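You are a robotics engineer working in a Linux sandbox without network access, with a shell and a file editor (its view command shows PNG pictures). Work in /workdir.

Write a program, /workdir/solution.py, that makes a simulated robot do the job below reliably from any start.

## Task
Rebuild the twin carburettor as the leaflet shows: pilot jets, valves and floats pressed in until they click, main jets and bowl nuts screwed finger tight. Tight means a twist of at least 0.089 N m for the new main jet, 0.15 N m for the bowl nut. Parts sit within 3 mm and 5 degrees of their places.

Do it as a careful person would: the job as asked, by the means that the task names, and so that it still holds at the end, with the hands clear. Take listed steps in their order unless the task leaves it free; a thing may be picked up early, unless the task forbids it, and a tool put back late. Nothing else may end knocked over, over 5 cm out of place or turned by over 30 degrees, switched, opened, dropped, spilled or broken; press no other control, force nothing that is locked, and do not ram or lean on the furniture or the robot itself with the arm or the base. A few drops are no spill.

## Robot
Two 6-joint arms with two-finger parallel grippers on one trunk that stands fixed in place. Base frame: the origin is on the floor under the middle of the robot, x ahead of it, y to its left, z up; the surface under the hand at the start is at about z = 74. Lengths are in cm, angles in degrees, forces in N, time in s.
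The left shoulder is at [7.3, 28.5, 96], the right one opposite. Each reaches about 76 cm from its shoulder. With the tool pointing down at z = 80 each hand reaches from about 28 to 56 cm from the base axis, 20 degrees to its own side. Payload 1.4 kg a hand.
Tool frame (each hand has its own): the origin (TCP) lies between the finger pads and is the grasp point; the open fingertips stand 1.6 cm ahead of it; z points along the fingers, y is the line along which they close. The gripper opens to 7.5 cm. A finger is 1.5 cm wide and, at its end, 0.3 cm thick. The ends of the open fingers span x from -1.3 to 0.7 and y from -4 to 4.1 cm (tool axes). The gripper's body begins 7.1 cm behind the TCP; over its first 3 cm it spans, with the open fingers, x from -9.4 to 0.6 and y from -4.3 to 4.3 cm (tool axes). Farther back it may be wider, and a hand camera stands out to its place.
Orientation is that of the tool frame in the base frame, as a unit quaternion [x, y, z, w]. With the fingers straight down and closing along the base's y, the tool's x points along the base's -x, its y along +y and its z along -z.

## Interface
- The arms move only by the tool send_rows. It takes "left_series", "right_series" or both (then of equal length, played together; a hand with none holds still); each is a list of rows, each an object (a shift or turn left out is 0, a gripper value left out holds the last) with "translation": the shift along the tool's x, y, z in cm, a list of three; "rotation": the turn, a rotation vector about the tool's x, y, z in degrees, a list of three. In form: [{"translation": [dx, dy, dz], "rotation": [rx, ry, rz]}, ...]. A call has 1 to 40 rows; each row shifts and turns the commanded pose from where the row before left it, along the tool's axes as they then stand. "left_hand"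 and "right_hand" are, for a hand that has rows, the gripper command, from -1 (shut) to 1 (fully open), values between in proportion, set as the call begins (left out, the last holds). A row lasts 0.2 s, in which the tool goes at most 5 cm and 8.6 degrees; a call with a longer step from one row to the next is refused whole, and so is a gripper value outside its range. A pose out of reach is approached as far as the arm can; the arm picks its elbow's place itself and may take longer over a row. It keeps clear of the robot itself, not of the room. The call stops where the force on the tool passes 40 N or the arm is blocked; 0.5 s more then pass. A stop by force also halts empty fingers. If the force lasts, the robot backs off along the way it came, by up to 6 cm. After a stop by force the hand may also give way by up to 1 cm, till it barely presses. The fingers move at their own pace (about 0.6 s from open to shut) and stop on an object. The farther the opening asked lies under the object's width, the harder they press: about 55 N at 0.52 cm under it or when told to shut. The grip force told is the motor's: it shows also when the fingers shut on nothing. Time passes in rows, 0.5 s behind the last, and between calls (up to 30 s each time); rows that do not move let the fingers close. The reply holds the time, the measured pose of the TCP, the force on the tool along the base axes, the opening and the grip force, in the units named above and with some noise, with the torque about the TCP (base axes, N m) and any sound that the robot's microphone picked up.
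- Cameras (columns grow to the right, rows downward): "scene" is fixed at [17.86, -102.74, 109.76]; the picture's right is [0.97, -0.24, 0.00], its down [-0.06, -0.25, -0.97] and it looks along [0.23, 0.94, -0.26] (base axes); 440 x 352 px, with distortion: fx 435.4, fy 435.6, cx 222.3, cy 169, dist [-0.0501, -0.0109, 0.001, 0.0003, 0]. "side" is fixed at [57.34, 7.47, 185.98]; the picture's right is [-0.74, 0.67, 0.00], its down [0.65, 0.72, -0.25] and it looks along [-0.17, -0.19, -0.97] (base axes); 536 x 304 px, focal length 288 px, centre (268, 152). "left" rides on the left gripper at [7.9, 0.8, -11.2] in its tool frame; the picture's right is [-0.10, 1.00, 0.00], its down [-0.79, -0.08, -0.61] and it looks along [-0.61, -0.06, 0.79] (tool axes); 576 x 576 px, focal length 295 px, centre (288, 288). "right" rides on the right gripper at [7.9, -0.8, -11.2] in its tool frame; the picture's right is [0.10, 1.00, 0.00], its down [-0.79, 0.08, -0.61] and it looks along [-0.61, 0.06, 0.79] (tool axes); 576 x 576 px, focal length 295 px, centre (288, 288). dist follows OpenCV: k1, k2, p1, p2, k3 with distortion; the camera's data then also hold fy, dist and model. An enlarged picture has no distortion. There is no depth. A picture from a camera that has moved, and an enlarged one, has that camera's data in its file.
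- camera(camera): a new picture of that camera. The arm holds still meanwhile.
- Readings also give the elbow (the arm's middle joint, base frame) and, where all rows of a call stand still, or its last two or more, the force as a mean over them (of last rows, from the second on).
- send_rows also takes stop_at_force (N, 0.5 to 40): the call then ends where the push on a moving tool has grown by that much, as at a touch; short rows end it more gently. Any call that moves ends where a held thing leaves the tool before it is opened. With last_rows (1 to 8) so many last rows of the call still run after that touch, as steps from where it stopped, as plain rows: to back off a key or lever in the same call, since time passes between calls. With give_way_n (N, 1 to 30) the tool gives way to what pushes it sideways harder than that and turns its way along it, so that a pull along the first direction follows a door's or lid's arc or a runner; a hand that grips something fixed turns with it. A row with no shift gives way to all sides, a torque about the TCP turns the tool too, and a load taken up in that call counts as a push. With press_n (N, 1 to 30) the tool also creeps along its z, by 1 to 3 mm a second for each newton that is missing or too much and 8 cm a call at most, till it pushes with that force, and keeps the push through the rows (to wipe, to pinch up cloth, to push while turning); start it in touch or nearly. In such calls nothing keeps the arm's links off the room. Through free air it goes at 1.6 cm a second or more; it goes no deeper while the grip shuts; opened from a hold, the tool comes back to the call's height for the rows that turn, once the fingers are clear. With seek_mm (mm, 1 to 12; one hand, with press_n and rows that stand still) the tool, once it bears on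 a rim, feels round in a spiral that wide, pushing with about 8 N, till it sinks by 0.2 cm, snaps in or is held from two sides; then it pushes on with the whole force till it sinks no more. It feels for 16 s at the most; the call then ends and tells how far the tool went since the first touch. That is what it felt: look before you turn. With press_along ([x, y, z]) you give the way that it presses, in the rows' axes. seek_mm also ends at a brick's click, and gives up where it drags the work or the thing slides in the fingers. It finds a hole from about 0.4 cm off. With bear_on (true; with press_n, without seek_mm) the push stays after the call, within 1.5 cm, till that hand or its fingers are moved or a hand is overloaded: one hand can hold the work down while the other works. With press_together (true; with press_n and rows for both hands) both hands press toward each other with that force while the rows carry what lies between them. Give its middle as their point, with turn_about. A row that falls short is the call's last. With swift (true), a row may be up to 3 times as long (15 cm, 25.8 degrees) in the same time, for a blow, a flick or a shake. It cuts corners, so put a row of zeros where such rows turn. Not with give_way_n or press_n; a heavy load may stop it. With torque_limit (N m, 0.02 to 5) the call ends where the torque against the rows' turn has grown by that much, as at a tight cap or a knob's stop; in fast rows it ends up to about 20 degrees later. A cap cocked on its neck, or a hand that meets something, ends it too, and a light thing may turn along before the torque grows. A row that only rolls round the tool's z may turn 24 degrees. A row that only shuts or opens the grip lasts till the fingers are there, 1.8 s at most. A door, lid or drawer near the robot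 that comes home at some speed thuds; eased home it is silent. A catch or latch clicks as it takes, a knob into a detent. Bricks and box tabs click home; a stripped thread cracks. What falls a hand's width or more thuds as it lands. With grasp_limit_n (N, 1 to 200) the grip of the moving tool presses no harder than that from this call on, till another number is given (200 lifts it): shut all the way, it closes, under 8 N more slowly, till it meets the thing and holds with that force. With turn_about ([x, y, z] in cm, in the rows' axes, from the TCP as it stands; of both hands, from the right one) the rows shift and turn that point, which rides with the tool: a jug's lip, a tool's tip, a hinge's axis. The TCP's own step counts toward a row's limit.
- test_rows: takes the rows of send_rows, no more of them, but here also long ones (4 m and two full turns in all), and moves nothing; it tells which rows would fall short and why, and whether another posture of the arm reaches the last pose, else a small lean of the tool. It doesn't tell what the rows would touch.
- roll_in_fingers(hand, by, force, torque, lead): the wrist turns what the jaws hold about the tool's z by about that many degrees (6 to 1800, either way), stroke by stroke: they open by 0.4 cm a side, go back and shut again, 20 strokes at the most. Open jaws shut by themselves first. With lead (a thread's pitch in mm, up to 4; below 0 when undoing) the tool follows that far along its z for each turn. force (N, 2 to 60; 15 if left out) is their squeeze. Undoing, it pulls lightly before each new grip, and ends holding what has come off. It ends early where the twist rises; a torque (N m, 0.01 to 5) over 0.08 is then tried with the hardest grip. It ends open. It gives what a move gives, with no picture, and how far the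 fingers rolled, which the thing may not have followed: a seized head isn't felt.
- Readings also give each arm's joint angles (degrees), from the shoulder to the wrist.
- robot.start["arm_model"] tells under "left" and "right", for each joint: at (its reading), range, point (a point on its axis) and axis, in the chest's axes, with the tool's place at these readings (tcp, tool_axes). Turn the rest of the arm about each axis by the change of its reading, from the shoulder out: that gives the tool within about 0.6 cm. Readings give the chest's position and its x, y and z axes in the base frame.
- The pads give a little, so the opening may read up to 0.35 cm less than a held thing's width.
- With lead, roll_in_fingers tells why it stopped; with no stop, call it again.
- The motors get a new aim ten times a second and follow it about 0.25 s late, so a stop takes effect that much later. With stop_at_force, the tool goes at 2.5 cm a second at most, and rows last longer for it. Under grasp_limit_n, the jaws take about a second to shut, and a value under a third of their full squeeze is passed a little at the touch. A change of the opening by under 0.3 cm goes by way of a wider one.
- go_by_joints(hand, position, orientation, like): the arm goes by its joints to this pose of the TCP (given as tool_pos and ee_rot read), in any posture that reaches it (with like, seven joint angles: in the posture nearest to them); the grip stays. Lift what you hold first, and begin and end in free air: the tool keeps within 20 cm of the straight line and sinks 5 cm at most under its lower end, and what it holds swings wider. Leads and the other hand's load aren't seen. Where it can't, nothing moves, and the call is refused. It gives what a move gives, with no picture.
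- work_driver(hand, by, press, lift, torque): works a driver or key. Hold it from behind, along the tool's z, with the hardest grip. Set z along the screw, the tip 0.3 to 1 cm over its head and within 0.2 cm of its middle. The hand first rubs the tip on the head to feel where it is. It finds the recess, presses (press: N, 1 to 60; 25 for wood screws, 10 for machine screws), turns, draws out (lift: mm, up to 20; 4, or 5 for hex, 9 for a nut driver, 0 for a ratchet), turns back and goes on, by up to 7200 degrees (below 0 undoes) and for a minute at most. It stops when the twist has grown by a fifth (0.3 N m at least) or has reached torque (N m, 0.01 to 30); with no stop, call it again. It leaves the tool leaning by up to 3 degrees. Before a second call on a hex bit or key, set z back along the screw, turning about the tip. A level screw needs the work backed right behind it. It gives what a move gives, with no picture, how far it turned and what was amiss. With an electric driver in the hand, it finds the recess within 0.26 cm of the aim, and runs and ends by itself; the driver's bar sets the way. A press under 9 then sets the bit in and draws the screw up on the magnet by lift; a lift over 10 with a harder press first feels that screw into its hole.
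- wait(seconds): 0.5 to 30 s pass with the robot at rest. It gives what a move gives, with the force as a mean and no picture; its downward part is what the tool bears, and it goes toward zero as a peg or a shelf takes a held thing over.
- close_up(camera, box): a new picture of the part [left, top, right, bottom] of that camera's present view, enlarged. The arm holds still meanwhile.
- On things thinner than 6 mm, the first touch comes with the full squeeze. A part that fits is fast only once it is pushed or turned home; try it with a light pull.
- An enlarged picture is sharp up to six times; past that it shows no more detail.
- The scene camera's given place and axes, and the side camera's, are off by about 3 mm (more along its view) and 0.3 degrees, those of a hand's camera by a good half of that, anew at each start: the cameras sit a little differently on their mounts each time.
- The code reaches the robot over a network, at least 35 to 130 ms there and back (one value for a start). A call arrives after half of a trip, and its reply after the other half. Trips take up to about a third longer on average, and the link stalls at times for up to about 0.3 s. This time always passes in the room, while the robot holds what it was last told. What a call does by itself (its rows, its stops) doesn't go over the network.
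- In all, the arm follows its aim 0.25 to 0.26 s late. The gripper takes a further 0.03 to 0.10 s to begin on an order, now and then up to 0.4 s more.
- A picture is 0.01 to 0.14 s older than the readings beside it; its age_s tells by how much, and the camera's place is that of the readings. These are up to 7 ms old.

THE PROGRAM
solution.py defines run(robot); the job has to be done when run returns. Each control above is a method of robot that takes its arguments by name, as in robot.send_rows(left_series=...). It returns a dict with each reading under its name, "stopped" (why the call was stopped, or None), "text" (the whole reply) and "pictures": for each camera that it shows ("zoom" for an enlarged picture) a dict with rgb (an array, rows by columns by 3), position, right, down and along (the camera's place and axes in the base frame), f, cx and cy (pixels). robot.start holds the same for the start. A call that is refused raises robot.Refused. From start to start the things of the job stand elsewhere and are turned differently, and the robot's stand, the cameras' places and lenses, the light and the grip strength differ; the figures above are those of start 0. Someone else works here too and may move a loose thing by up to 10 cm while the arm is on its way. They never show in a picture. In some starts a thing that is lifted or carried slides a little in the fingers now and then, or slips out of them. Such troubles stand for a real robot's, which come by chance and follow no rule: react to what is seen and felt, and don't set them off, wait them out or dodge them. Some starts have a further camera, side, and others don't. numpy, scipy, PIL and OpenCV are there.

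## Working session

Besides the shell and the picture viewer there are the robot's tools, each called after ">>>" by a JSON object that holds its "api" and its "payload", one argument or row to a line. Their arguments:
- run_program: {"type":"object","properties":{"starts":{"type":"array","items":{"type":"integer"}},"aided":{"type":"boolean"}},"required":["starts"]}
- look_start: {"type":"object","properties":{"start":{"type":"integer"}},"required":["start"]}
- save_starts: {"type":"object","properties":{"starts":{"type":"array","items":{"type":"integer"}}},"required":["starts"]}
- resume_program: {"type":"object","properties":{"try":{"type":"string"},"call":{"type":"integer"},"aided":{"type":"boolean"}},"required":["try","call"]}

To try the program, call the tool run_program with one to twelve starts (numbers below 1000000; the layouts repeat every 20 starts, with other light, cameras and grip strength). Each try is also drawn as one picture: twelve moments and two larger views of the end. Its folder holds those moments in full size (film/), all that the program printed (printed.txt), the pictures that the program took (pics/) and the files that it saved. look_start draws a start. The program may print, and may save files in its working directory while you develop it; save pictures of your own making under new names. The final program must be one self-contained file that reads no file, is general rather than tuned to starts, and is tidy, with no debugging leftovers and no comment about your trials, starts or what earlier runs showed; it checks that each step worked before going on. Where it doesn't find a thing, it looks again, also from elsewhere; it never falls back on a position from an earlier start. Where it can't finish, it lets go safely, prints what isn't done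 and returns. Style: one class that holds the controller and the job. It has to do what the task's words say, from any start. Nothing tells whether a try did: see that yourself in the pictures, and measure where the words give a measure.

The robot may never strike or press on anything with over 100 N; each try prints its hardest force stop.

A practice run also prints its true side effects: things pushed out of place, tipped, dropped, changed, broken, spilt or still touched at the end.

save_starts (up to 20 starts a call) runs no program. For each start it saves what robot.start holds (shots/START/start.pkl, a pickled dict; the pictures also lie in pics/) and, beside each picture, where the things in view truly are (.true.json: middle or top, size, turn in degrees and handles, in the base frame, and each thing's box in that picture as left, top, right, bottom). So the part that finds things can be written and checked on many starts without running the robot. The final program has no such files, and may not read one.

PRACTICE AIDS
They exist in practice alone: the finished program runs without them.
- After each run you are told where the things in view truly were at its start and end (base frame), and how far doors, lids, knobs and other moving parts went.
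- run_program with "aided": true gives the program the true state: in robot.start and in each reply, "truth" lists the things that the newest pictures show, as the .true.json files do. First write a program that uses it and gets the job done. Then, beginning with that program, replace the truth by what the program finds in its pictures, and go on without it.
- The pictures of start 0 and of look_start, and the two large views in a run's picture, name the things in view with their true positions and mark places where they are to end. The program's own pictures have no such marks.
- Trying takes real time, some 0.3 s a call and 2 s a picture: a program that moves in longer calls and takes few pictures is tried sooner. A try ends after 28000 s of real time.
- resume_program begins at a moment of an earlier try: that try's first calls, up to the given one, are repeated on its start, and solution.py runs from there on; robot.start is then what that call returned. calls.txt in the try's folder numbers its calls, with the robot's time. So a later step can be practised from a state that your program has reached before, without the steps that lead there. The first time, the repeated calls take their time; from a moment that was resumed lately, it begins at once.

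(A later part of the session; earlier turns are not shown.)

View /workdir/pics/m.jpg

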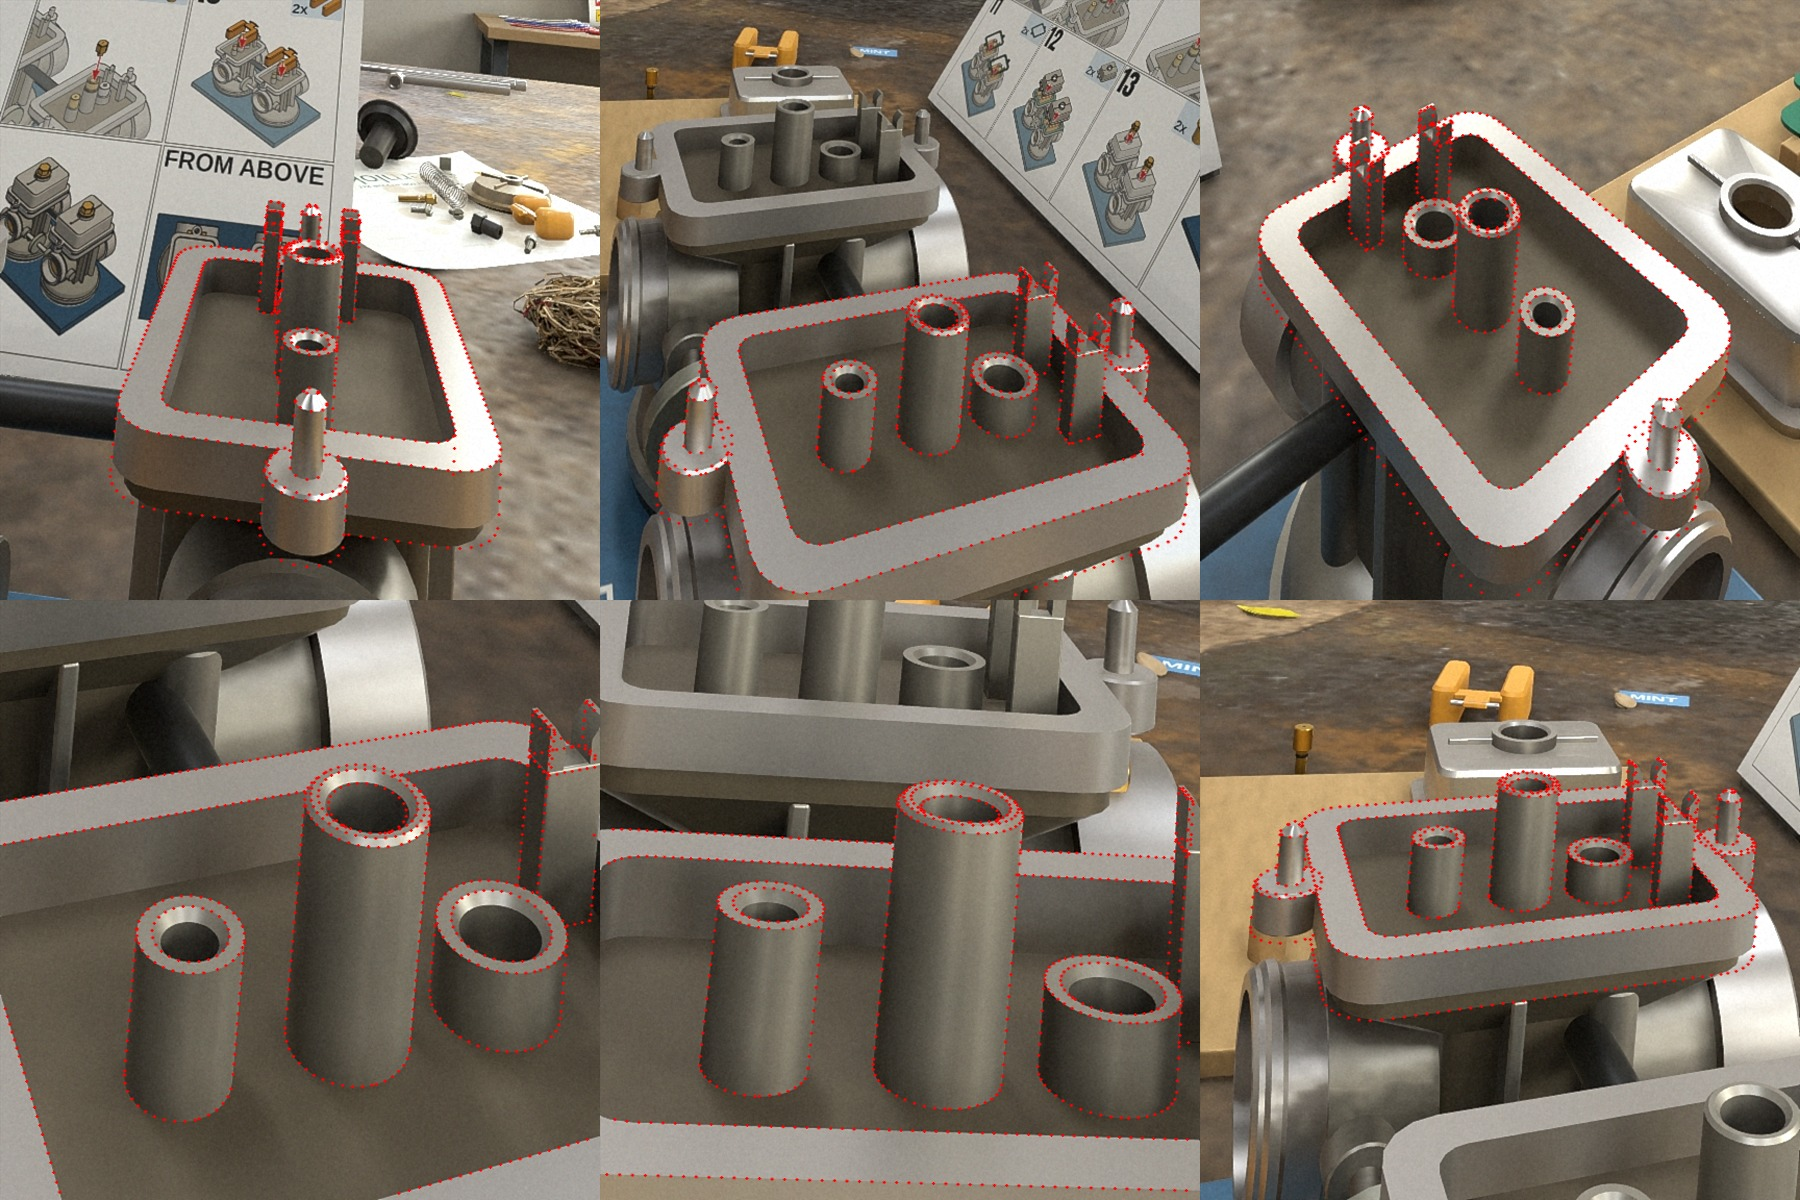

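```bash
cd /workdir && ls -la . src dev runs
```

```text
.:
total 44
drwxr-xr-x  8 agent agent 4096 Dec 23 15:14 .
drwxr-xr-x 22 root  root  4096 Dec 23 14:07 ..
drwxr-xr-x  2 agent agent 4096 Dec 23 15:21 dev
drwxr-xr-x  2 agent agent 4096 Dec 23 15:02 pics
drwxr-xr-x 10 agent agent 4096 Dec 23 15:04 runs
drwxr-xr-x 22 agent agent 4096 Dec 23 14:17 shots
-rw-r--r--  1 agent agent 6882 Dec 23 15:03 solution.py
drwxr-xr-x  2 agent agent 4096 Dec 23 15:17 src
drwxr-xr-x  3 agent agent 4096 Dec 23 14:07 start0

dev:
total 148
drwxr-xr-x 2 agent agent  4096 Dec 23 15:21 .
drwxr-xr-x 8 agent agent  4096 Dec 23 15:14 ..
-rw-r--r-- 1 agent agent  4499 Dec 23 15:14 cal2.py
-rw-r--r-- 1 agent agent  1977 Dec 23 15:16 cal3.py
-rw-r--r-- 1 agent agent  4250 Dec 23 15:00 explib.py
-rw-r--r-- 1 agent agent 23439 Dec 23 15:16 free0.p
-rw-r--r-- 1 agent agent 17267 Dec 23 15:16 free13.p
-rw-r--r-- 1 agent agent  2579 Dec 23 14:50 kinfit.py
-rw-r--r-- 1 agent agent  1697 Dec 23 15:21 m_carb.py
-rw-r--r-- 1 agent agent  4352 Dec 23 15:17 meas.py
-rw-r--r-- 1 agent agent   600 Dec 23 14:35 mont.py
-rw-r--r-- 1 agent agent  1016 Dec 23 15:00 plot.py
-rw-r--r-- 1 agent agent 23439 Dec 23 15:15 poses0.p
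-rw-r--r-- 1 agent agent 17267 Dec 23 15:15 poses13.p
-rw-r--r-- 1 agent agent  4502 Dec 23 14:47 sfm.py

runs:
total 40
drwxr-xr-x 10 agent agent 4096 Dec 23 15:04 .
drwxr-xr-x  8 agent agent 4096 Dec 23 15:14 ..
drwxr-xr-x  4 agent agent 4096 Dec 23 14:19 002_start0
drwxr-xr-x  4 agent agent 4096 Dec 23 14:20 003_start0
drwxr-xr-x  4 agent agent 4096 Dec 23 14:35 004_start0
drwxr-xr-x  4 agent agent 4096 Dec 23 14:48 005_start0
drwxr-xr-x  4 agent agent 4096 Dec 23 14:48 005_start13
drwxr-xr-x  4 agent agent 4096 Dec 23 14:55 006_start0
drwxr-xr-x  4 agent agent 4096 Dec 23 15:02 007_start0
drwxr-xr-x  4 agent agent 4096 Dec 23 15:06 008_start0

src:
total 32
drwxr-xr-x 2 agent agent 4096 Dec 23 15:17 .
drwxr-xr-x 8 agent agent 4096 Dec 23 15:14 ..
-rw-r--r-- 1 agent agent 5942 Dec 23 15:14 a_geometry.py
-rw-r--r-- 1 agent agent 5345 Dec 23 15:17 b_shapes.py
-rw-r--r-- 1 agent agent 7632 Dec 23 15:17 c_vision.py
```

```bash
cd /workdir && cat src/a_geometry.py src/b_shapes.py src/c_vision.py
```

```text
"""Rebuilds the twin carburettor in the leaflet's order.

Lengths are in cm. Poses are 4 x 4 matrices. Angles are in degrees, except joint vectors (radians).
"""
import itertools
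import math
from types import SimpleNamespace as Record

import cv2
import numpy as np
from scipy.spatial.transform import Rotation

HANDS = ("left", "right")
BENCH = 74.0
UP = np.array([0.0, 0.0, 1.0])


# ---------------------------------------------------------------- poses

def shift(x=0.0, y=0.0, z=0.0):
    pose = np.eye(4)
    pose[:3, 3] = x, y, z
    return pose


def turn(axis, degrees):
    i, j = {"x": (1, 2), "y": (2, 0), "z": (0, 1)}[axis]
    c, s = math.cos(math.radians(degrees)), math.sin(math.radians(degrees))
    pose = np.eye(4)
    pose[i, i], pose[i, j], pose[j, i], pose[j, j] = c, -s, s, c
    return pose


def inverse(pose):
    back = np.eye(4)
    back[:3, :3] = pose[:3, :3].T
    back[:3, 3] = -pose[:3, 3] @ pose[:3, :3]
    return back


def apply(pose, points):
    return np.asarray(points, float) @ pose[:3, :3].T + pose[:3, 3]


def length(vectors):
    return np.sqrt(np.sum(np.square(vectors), axis=-1))


def unit(vectors):
    return vectors / (length(vectors)[..., None] + 1e-12)


def wrap(degrees, period=360.0):
    return (degrees + period / 2) % period - period / 2


def heading(vector):
    return math.degrees(math.atan2(vector[1], vector[0]))


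def angle(a, b):
    return math.degrees(math.acos(min(1.0, max(-1.0, float(unit(a) @ unit(b))))))


def nudged(pose, step):
    """The pose shifted by step[:3] and turned by the rotation vector step[3:], in its own axes."""
    change = shift(*step[:3])
    change[:3, :3] = cv2.Rodrigues(np.radians(np.asarray(step[3:], float)))[0]
    return pose @ change


def offset(origin, pose):
    """The step with which nudged() leads from origin to pose."""
    change = inverse(origin) @ pose
    return np.r_[change[:3, 3], Rotation.from_matrix(change[:3, :3]).as_rotvec(degrees=True)]


def blend(start, end, count):
    step = offset(start, end)
    return [nudged(start, step * (i + 1) / count) for i in range(count)]


def aimed(pose, axis):
    """The pose turned the shortest way so that its z lies along axis."""
    local = unit(axis @ pose[:3, :3])
    return nudged(pose, np.r_[0, 0, 0, unit(np.cross(UP, local)) * angle(UP, local)])


# ---------------------------------------------------------------- arms

ARM_BASE = {"left": np.array([6.0, 30.0, 96.0]), "right": np.array([6.0, -30.0, 96.0])}
LINKS = [((0, 0, 0), "z"), ((2, 0, 0), "y"), ((0, 0, 26.4), "y"), ((24.5, 0, 6), "y"), ((7.4, 0, 0), "z"),
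         ((0, 0, 0), "x")]
FLANGE = shift(16.635, 0, -4.4) @ turn("y", 90)
JOINT_RANGE = np.radians([[-148, 148], [-88, 118], [-72, 85], [-88, 88], [-88, 88], [-118, 118]])


def joint_frames(hand, joints):
    pose, frames = shift(*ARM_BASE[hand]), []
    for (link, axis), value in zip(LINKS, np.degrees(joints)):
        step = turn(axis, value)
        step[:3, 3] = link
        pose = pose @ step
        frames.append(pose)
    return frames


def forward(hand, joints):
    return joint_frames(hand, joints)[-1] @ FLANGE


def backward(hand, tool):
    """Joint angles for a tool pose; beyond reach the elbow's angle lies outside its range."""
    wrist = tool @ inverse(FLANGE)
    x, y, z = wrist[:3, 3] - ARM_BASE[hand]
    swing = math.atan2(y, x)
    axes = turn("z", -math.degrees(swing)) @ wrist
    slope = math.atan2(-axes[2, 0], axes[0, 0])
    out, up = math.hypot(x, y) - 2 - 7.4 * math.cos(slope), z + 7.4 * math.sin(slope)
    upper, lower = 26.4, math.hypot(24.5, 6)
    bend = math.acos(min(1.0, max(-1.0, (out ** 2 + up ** 2 - upper ** 2 - lower ** 2) / (2 * upper * lower))))
    shoulder = math.atan2(out, up) - math.atan2(lower * math.sin(bend), upper + lower * math.cos(bend))
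    elbow = bend - math.atan2(24.5, 6)
    return np.array([swing, shoulder, elbow, slope - shoulder - elbow, math.asin(min(1.0, max(-1.0, axes[1, 0]))),
                     math.atan2(-axes[1, 2], axes[1, 1])])


def joint_margin(joints):
    return math.degrees(min((joints - JOINT_RANGE[:, 0]).min(), (JOINT_RANGE[:, 1] - joints).min()))


def weight_torques(joints):
    """Torques (N m) of the arm's own weight about the shoulder, the elbow and the first two wrist joints."""
    shoulder, forearm, slope = np.cumsum(joints[1:4])
    wrist = (1.05 + 0.69 * math.cos(joints[4])) * math.cos(slope)
    elbow = wrist + 4.95 * math.cos(forearm) + 1.21 * math.sin(forearm)
    return np.array([0, elbow + 8.5 * math.sin(shoulder), elbow, wrist,
                     -0.69 * math.sin(joints[4]) * math.sin(slope), 0])


# ---------------------------------------------------------------- pictures

def camera_pose(picture):
    pose = shift(*picture["position"])
    axes = np.column_stack([picture["right"], picture["down"], picture["along"]])
    pose[:3, :3] = Rotation.from_matrix(axes).as_matrix()
    return pose


def project(view, points):
    local = (np.asarray(points, float) - view.pose[:3, 3]) @ view.pose[:3, :3]
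    return view.centre + view.f * local[..., :2] / np.maximum(local[..., 2:], 0.5)


def cast(view, pixels, height):
    """Where the rays through these pixels meet the level plane at that height."""
    flat = (np.asarray(pixels, float) - view.centre) / view.f
    rays = flat @ view.pose[:3, :2].T + view.pose[:3, 2]
    return view.pose[:3, 3] + rays * (height - view.pose[2, 3]) / np.minimum(rays[..., 2:], -1e-3)


def from_above(view, image, height, corner, size, cell):
    """The image redrawn on a level grid at that height; columns run along x and rows along y."""
    lens = np.array([[view.f, 0, view.centre[0]], [0, view.f, view.centre[1]], [0, 0, 1]])
    grid = np.array([[cell, 0, corner[0]], [0, cell, corner[1]], [0, 0, height], [0, 0, 1]])
    return cv2.warpPerspective(image, lens @ inverse(view.pose)[:3] @ grid, size,
                               flags=cv2.INTER_LINEAR | cv2.WARP_INVERSE_MAP)
from a_geometry import *


# ---------------------------------------------------------------- shapes

def circle(radius, z, count=32):
    angles = np.arange(count) * 2 * np.pi / count
    return np.column_stack([radius * np.cos(angles), radius * np.sin(angles), np.full(count, z)])


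def hexagon(flats, z):
    return circle(flats / math.sqrt(3), z, 6)


def rounded(half_x, half_y, radius, z):
    corners = np.array([[1, 1, 0], [-1, 1, 0], [-1, -1, 0], [1, -1, 0]]) * [half_x - radius, half_y - radius, 0]
    if radius == 0:
        return corners + [0, 0, z]
    arc = circle(radius, z, 24)
    return np.vstack([corner + arc[np.arange(6 * i, 6 * i + 7) % 24] for i, corner in enumerate(corners)])


def loft(rings, at=np.eye(4), seen=True, solid=True):
    """A skin over a stack of level rings, outside upward and then down any bore."""
    return Record(rings=np.array(rings, float), at=at, seen=seen, solid=solid)


def lathe(profile, at=np.eye(4), **kind):
    return loft([circle(radius, z) for radius, z in profile], at, **kind)


def block(xs, ys, zs, at=np.eye(4), radius=0, **kind):
    rings = [rounded((xs[1] - xs[0]) / 2, (ys[1] - ys[0]) / 2, radius, z) for z in zs]
    return loft(rings, at @ shift(sum(xs) / 2, sum(ys) / 2), **kind)


def loft_edges(piece):
    """Each edge's two ends and the normals of the two faces that meet in it."""
    rings, after = piece.rings, np.roll(piece.rings, -1, axis=1)
    faces = unit(np.cross(after[1:] - rings[:-1], rings[1:] - after[:-1]))
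    cap = np.broadcast_to(UP, faces[:1].shape)
    bore = rings[-1, 0, 2] < rings[-2, 0, 2]
    inward = unit(np.cross(UP, after[-1:] - rings[-1:]))
    capped = np.concatenate([-cap, faces, inward if bore else cap])
    around = np.stack([rings, after, capped[:-1], capped[1:]], axis=2)
    upward = np.stack([rings[:-1], rings[1:], np.roll(faces, 1, axis=1), faces], axis=2)
    edges = np.concatenate([around, upward]).reshape(-1, 4, 3) @ piece.at[:3, :3].T
    edges[:, :2] += piece.at[:3, 3]
    return edges


def loft_solids(piece):
    """Convex solids, each as 26 planes (normal, -distance), that fill the loft's rising stretches."""
    sides, solids = circle(1, 0, 24), []
    for low, high in zip(piece.rings[:-1], piece.rings[1:]):
        rise = high[0, 2] - low[0, 2]
        if rise > 0.1:
            near, far = (low @ sides.T).max(0), (high @ sides.T).max(0)
            lean = (far - near) / rise
            walls = np.column_stack([sides[:, :2], -lean, lean * low[0, 2] - near]) / np.hypot(1, lean)[:, None]
            planes = np.vstack([walls, [0, 0, -1, low[0, 2]], [0, 0, 1, -high[0, 2]]])
            solids.append((planes @ inverse(piece.at), apply(piece.at, np.vstack([low, high]))))
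    return solids


def shape_from(edges, solids, spacing):
    """Edge samples for matching pictures, and convex solids for hiding and for clearance."""
    spans = length(edges[:, 1] - edges[:, 0])
    sharp = np.sum(edges[:, 2] * edges[:, 3], axis=1) < 0.9
    marks = np.arange(spacing / 2, spans.sum(), spacing)
    owner = np.searchsorted(np.cumsum(spans), marks)
    tangents = unit(edges[owner, 1] - edges[owner, 0])
    points = edges[owner, 1] - tangents * (np.cumsum(spans)[owner] - marks)[:, None]
    middles = np.array([(corners.min(0) + corners.max(0)) / 2 for _, corners in solids])
    return Record(points=points, tangents=tangents, faces=edges[owner, 2:], sharp=sharp[owner], spacing=spacing,
                  planes=np.array([planes for planes, _ in solids], np.float32), middles=middles,
                  radii=np.array([length(corners - m).max() for (_, corners), m in zip(solids, middles)]),
                  corners=np.unique(np.round(edges[:, 0], 3), axis=0))


def make_shape(pieces, spacing):
    edges = np.concatenate([loft_edges(piece) for piece in pieces if piece.seen])
    return shape_from(edges, [solid for piece in pieces if piece.solid for solid in loft_solids(piece)], spacing)


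def hidden(shape, pose, eye, points, margin=-0.03):
    """Which of the points the shape, grown by margin, hides from the eye."""
    back = inverse(pose)
    eye, points = apply(back, eye), apply(back, points)
    rays, to_middles = unit(points - eye), shape.middles - eye
    ray, solid = np.nonzero(np.sum(to_middles ** 2, axis=1) - (rays @ to_middles.T) ** 2
                            < (shape.radii + margin) ** 2)
    at_eye = (shape.planes @ np.r_[eye, 1].astype(np.float32) - np.float32(margin))[solid]
    rate = (shape.planes[solid, :, :3] @ (points - eye).astype(np.float32)[ray, :, None])[..., 0] + np.float32(1e-9)
    crossing = -at_eye / rate
    enter, leave = np.where(rate < 0, crossing, 0).max(1), np.where(rate > 0, crossing, 1).min(1)
    return np.bincount(ray[enter < leave], minlength=len(points)) > 0


def clearance(shape, pose, points, limit=2.0):
    """The least distance from the points to the shape, at most limit; negative inside."""
    points = apply(inverse(pose), points)
    gaps = np.sum(points ** 2, axis=1)[:, None] + np.sum(shape.middles ** 2, axis=1) - 2 * points @ shape.middles.T
    point, solid = np.nonzero(gaps < (shape.radii + limit) ** 2)
    if len(point) == 0:
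        return limit
    extended = np.column_stack([points, np.ones(len(points))]).astype(np.float32)
    return min(limit, float((shape.planes[solid] @ extended[point, :, None]).max(1).min()))
from b_shapes import *


# ---------------------------------------------------------------- matching shapes to pictures

def outline(shape, pose, view, screens=(), most=500):
    """The shape's edge samples that the view can see: points (own axes), pixels, image normals, length (cm)."""
    eye = view.pose[:3, 3]
    facing = np.einsum("nfi,ni->nf", shape.faces, apply(inverse(pose), eye) - shape.points) > 0
    index = np.nonzero(np.where(shape.sharp, facing.any(1), facing[:, 0] != facing[:, 1]))[0]
    pixels = project(view, apply(pose, shape.points[index]))
    index = index[((pixels > 4) & (pixels < np.array(view.rgb.shape[1::-1]) - 5)).all(1)]
    stride = max(1, math.ceil(len(index) / most))
    index = index[::stride]
    for screen in [(shape, pose, -0.03), *screens]:
        index = index[~hidden(screen[0], screen[1], eye, apply(pose, shape.points[index]), screen[2])]
    points = shape.points[index]
    pixels = project(view, apply(pose, points))
    along = unit(project(view, apply(pose, points + 0.01 * shape.tangents[index])) - pixels)
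    return Record(points=points, pixels=pixels, normals=along[:, ::-1] * [1, -1],
                  length=len(index) * stride * shape.spacing)


def smoothed(view, level):
    """The picture with evened-out contrast, halved in size level times."""
    if level not in view.cache:
        view.cache[level] = cv2.pyrDown(smoothed(view, level - 1)) if level else cv2.GaussianBlur(
            np.log(np.arange(256, dtype=np.float32) + 40)[view.rgb], (0, 0), 0.8)
    return view.cache[level]


def edges_across(view, seen, reach):
    """Offsets (pixels) and strengths (0 to 1) of the picture's edges along each normal of an outline."""
    level = min(3, max(0, math.ceil(math.log2(reach / 8))))
    scale, count = 2 ** level, math.ceil(reach / 2 ** level) + 2
    steps = np.arange(-count, count + 1)
    spots = (seen.pixels / scale)[:, None] + steps[:, None] * seen.normals[:, None]
    along = (seen.normals[:, ::-1] * [1, -1])[:, None]
    lines = [cv2.remap(smoothed(view, level), (spots + k * along).astype(np.float32), None, cv2.INTER_LINEAR,
                       borderMode=cv2.BORDER_REPLICATE) for k in (-1.5, 0, 1.5)]
    profile = sum(lines) / 3
    slope, sideways = length(profile[:, 2:] - profile[:, :-2]) / 2, length(lines[2] - lines[0])[:, 2:-2] / 3
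    before, middle, after = slope[:, :-2], slope[:, 1:-1], slope[:, 2:]
    peak = (middle > before) & (middle >= after) & (sideways < 0.6 * middle)
    fine = 0.5 * (after - before) / np.maximum(2 * middle - before - after, 1e-6)
    return (steps[2:-2] + np.where(peak, fine, 0)) * scale, peak * middle ** 2 / (middle ** 2 + 0.025 ** 2)


def fit(shape, pose, views, spread, reaches, screens=(), prior=None, slack=0.0):
    """Moves the pose until the shape's edges lie on the pictures' edges.

    spread: how far (cm, degrees, own axes) it may be from prior. reaches: how far (cm) to look, round by round.
    slack: how far (cm) each view's own aim may be off. Gives the pose, the share of the outline that lies on
    edges, the outline's length and the pose's uncertainty.
    """
    prior = pose if prior is None else prior
    stiffness = 1 / np.square(np.r_[spread, np.full(2 * len(views), slack)] + 1e-4)
    aims = np.zeros(2 * len(views))
    result = Record(pose=pose, share=0.0, length=0.0, sigma=np.array(spread, float))
    for reach in reaches:
        terms = []
        for i, view in enumerate(views):
            seen = outline(shape, pose, view, [*screens, *view.screens])
            if len(seen.points) < 8:
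                continue
            to_camera = inverse(view.pose) @ pose
            local = apply(to_camera, seen.points)
            zoom = view.f / np.median(local[:, 2])
            pull = np.column_stack([seen.normals, -np.sum(seen.normals * local[:, :2], axis=1) / local[:, 2]])
            pull = (pull * view.f / local[:, 2:]) @ to_camera[:3, :3]
            rates = np.zeros((len(pull), len(stiffness)))
            rates[:, :3], rates[:, 3:6] = pull, np.radians(np.cross(seen.points, pull))
            rates[:, 6 + 2 * i:8 + 2 * i] = seen.normals * zoom
            seen.pixels += aims[2 * i:2 * i + 2] * zoom
            width = max(2.5, reach * zoom)
            terms.append((rates, *edges_across(view, seen, width), width, seen.length))
        if not terms:
            return result
        state, step = np.r_[offset(prior, pose), aims], np.zeros(len(stiffness))
        for narrow in (0.6, 0.5, 0.4, 0.3, 0.3):
            matrix, vector, on_edges = np.diag(stiffness), -stiffness * state, 0.0
            for rates, offsets, strengths, width, span in terms:
                sigma = max(1.0, narrow * width)
                weights = strengths * np.exp(-0.5 * ((offsets - (rates @ step)[:, None]) / sigma) ** 2)
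                best = np.arange(len(weights)), weights.argmax(1)
                weighted = rates.T * weights[best] * min(1.0, 60 / len(rates)) / sigma ** 2
                matrix, vector = matrix + weighted @ rates, vector + weighted @ offsets[best]
                on_edges += span * weights[best].mean()
            step = np.linalg.solve(matrix, vector)
        pose, aims = nudged(pose, step[:6]), aims + step[6:]
        total = sum(term[4] for term in terms)
        result = Record(pose=pose, share=on_edges / total, length=total / len(terms),
                        sigma=np.sqrt(np.diag(np.linalg.inv(matrix)))[:6])
    return result


def edge_directions(view, level):
    """Per pixel the edge's direction as a complex number of doubled angle, fading where there is none."""
    if ("directions", level) not in view.cache:
        image = smoothed(view, level)
        across, down = (cv2.Sobel(image, cv2.CV_32F, *order, scale=1 / 8) for order in ((1, 0), (0, 1)))
        xx, yy, xy = ((a * b) @ np.ones(3, np.float32) for a, b in ((across, across), (down, down), (across, down)))
        field = np.dstack([xx - yy, 2 * xy]) / (xx + yy + np.float32(0.04 ** 2))[..., None]
        view.cache["directions", level] = field.view(np.complex64)[..., 0]
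    return view.cache["directions", level]


def sweep(shape, poses, view, radius, cell, screens=()):
    """Slides each pose across the view by up to radius (cm), in steps of about cell (cm), at its own height.

    Gives (agreement of the edges' directions, best pose, outline's length) for each, the best first.
    """
    found = []
    for pose in poses:
        seen = outline(shape, pose, view, screens, most=160)
        if len(seen.points) < 8:
            continue
        zoom = view.f / apply(inverse(view.pose), pose[:3, 3])[2]
        level = min(3, max(0, round(math.log2(cell * zoom))))
        scale = 2 ** level
        count = min(60, math.ceil(radius * zoom / scale))
        if ("windows", level, count) not in view.cache:
            padded = np.pad(edge_directions(view, level), count + 1)
            view.cache["windows", level, count] = np.lib.stride_tricks.sliding_window_view(padded, (2 * count + 1,) * 2)
        columns, rows = np.round(seen.pixels / scale).astype(int).T + 1
        wanted = ((seen.normals @ [1, -1j]) ** 2).astype(np.complex64)
        scores = np.tensordot(wanted, view.cache["windows", level, count][rows, columns], 1).real / len(rows)
        row, column = np.unravel_index(scores.argmax(), scores.shape)
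        middle = apply(pose, seen.points.mean(0))
        moved = cast(view, project(view, middle) + scale * np.array([column - count, row - count]), middle[2])
        found.append((float(scores[row, column]), shift(*(moved - middle)) @ pose, seen.length))
    return sorted(found, key=lambda item: -item[0])
```

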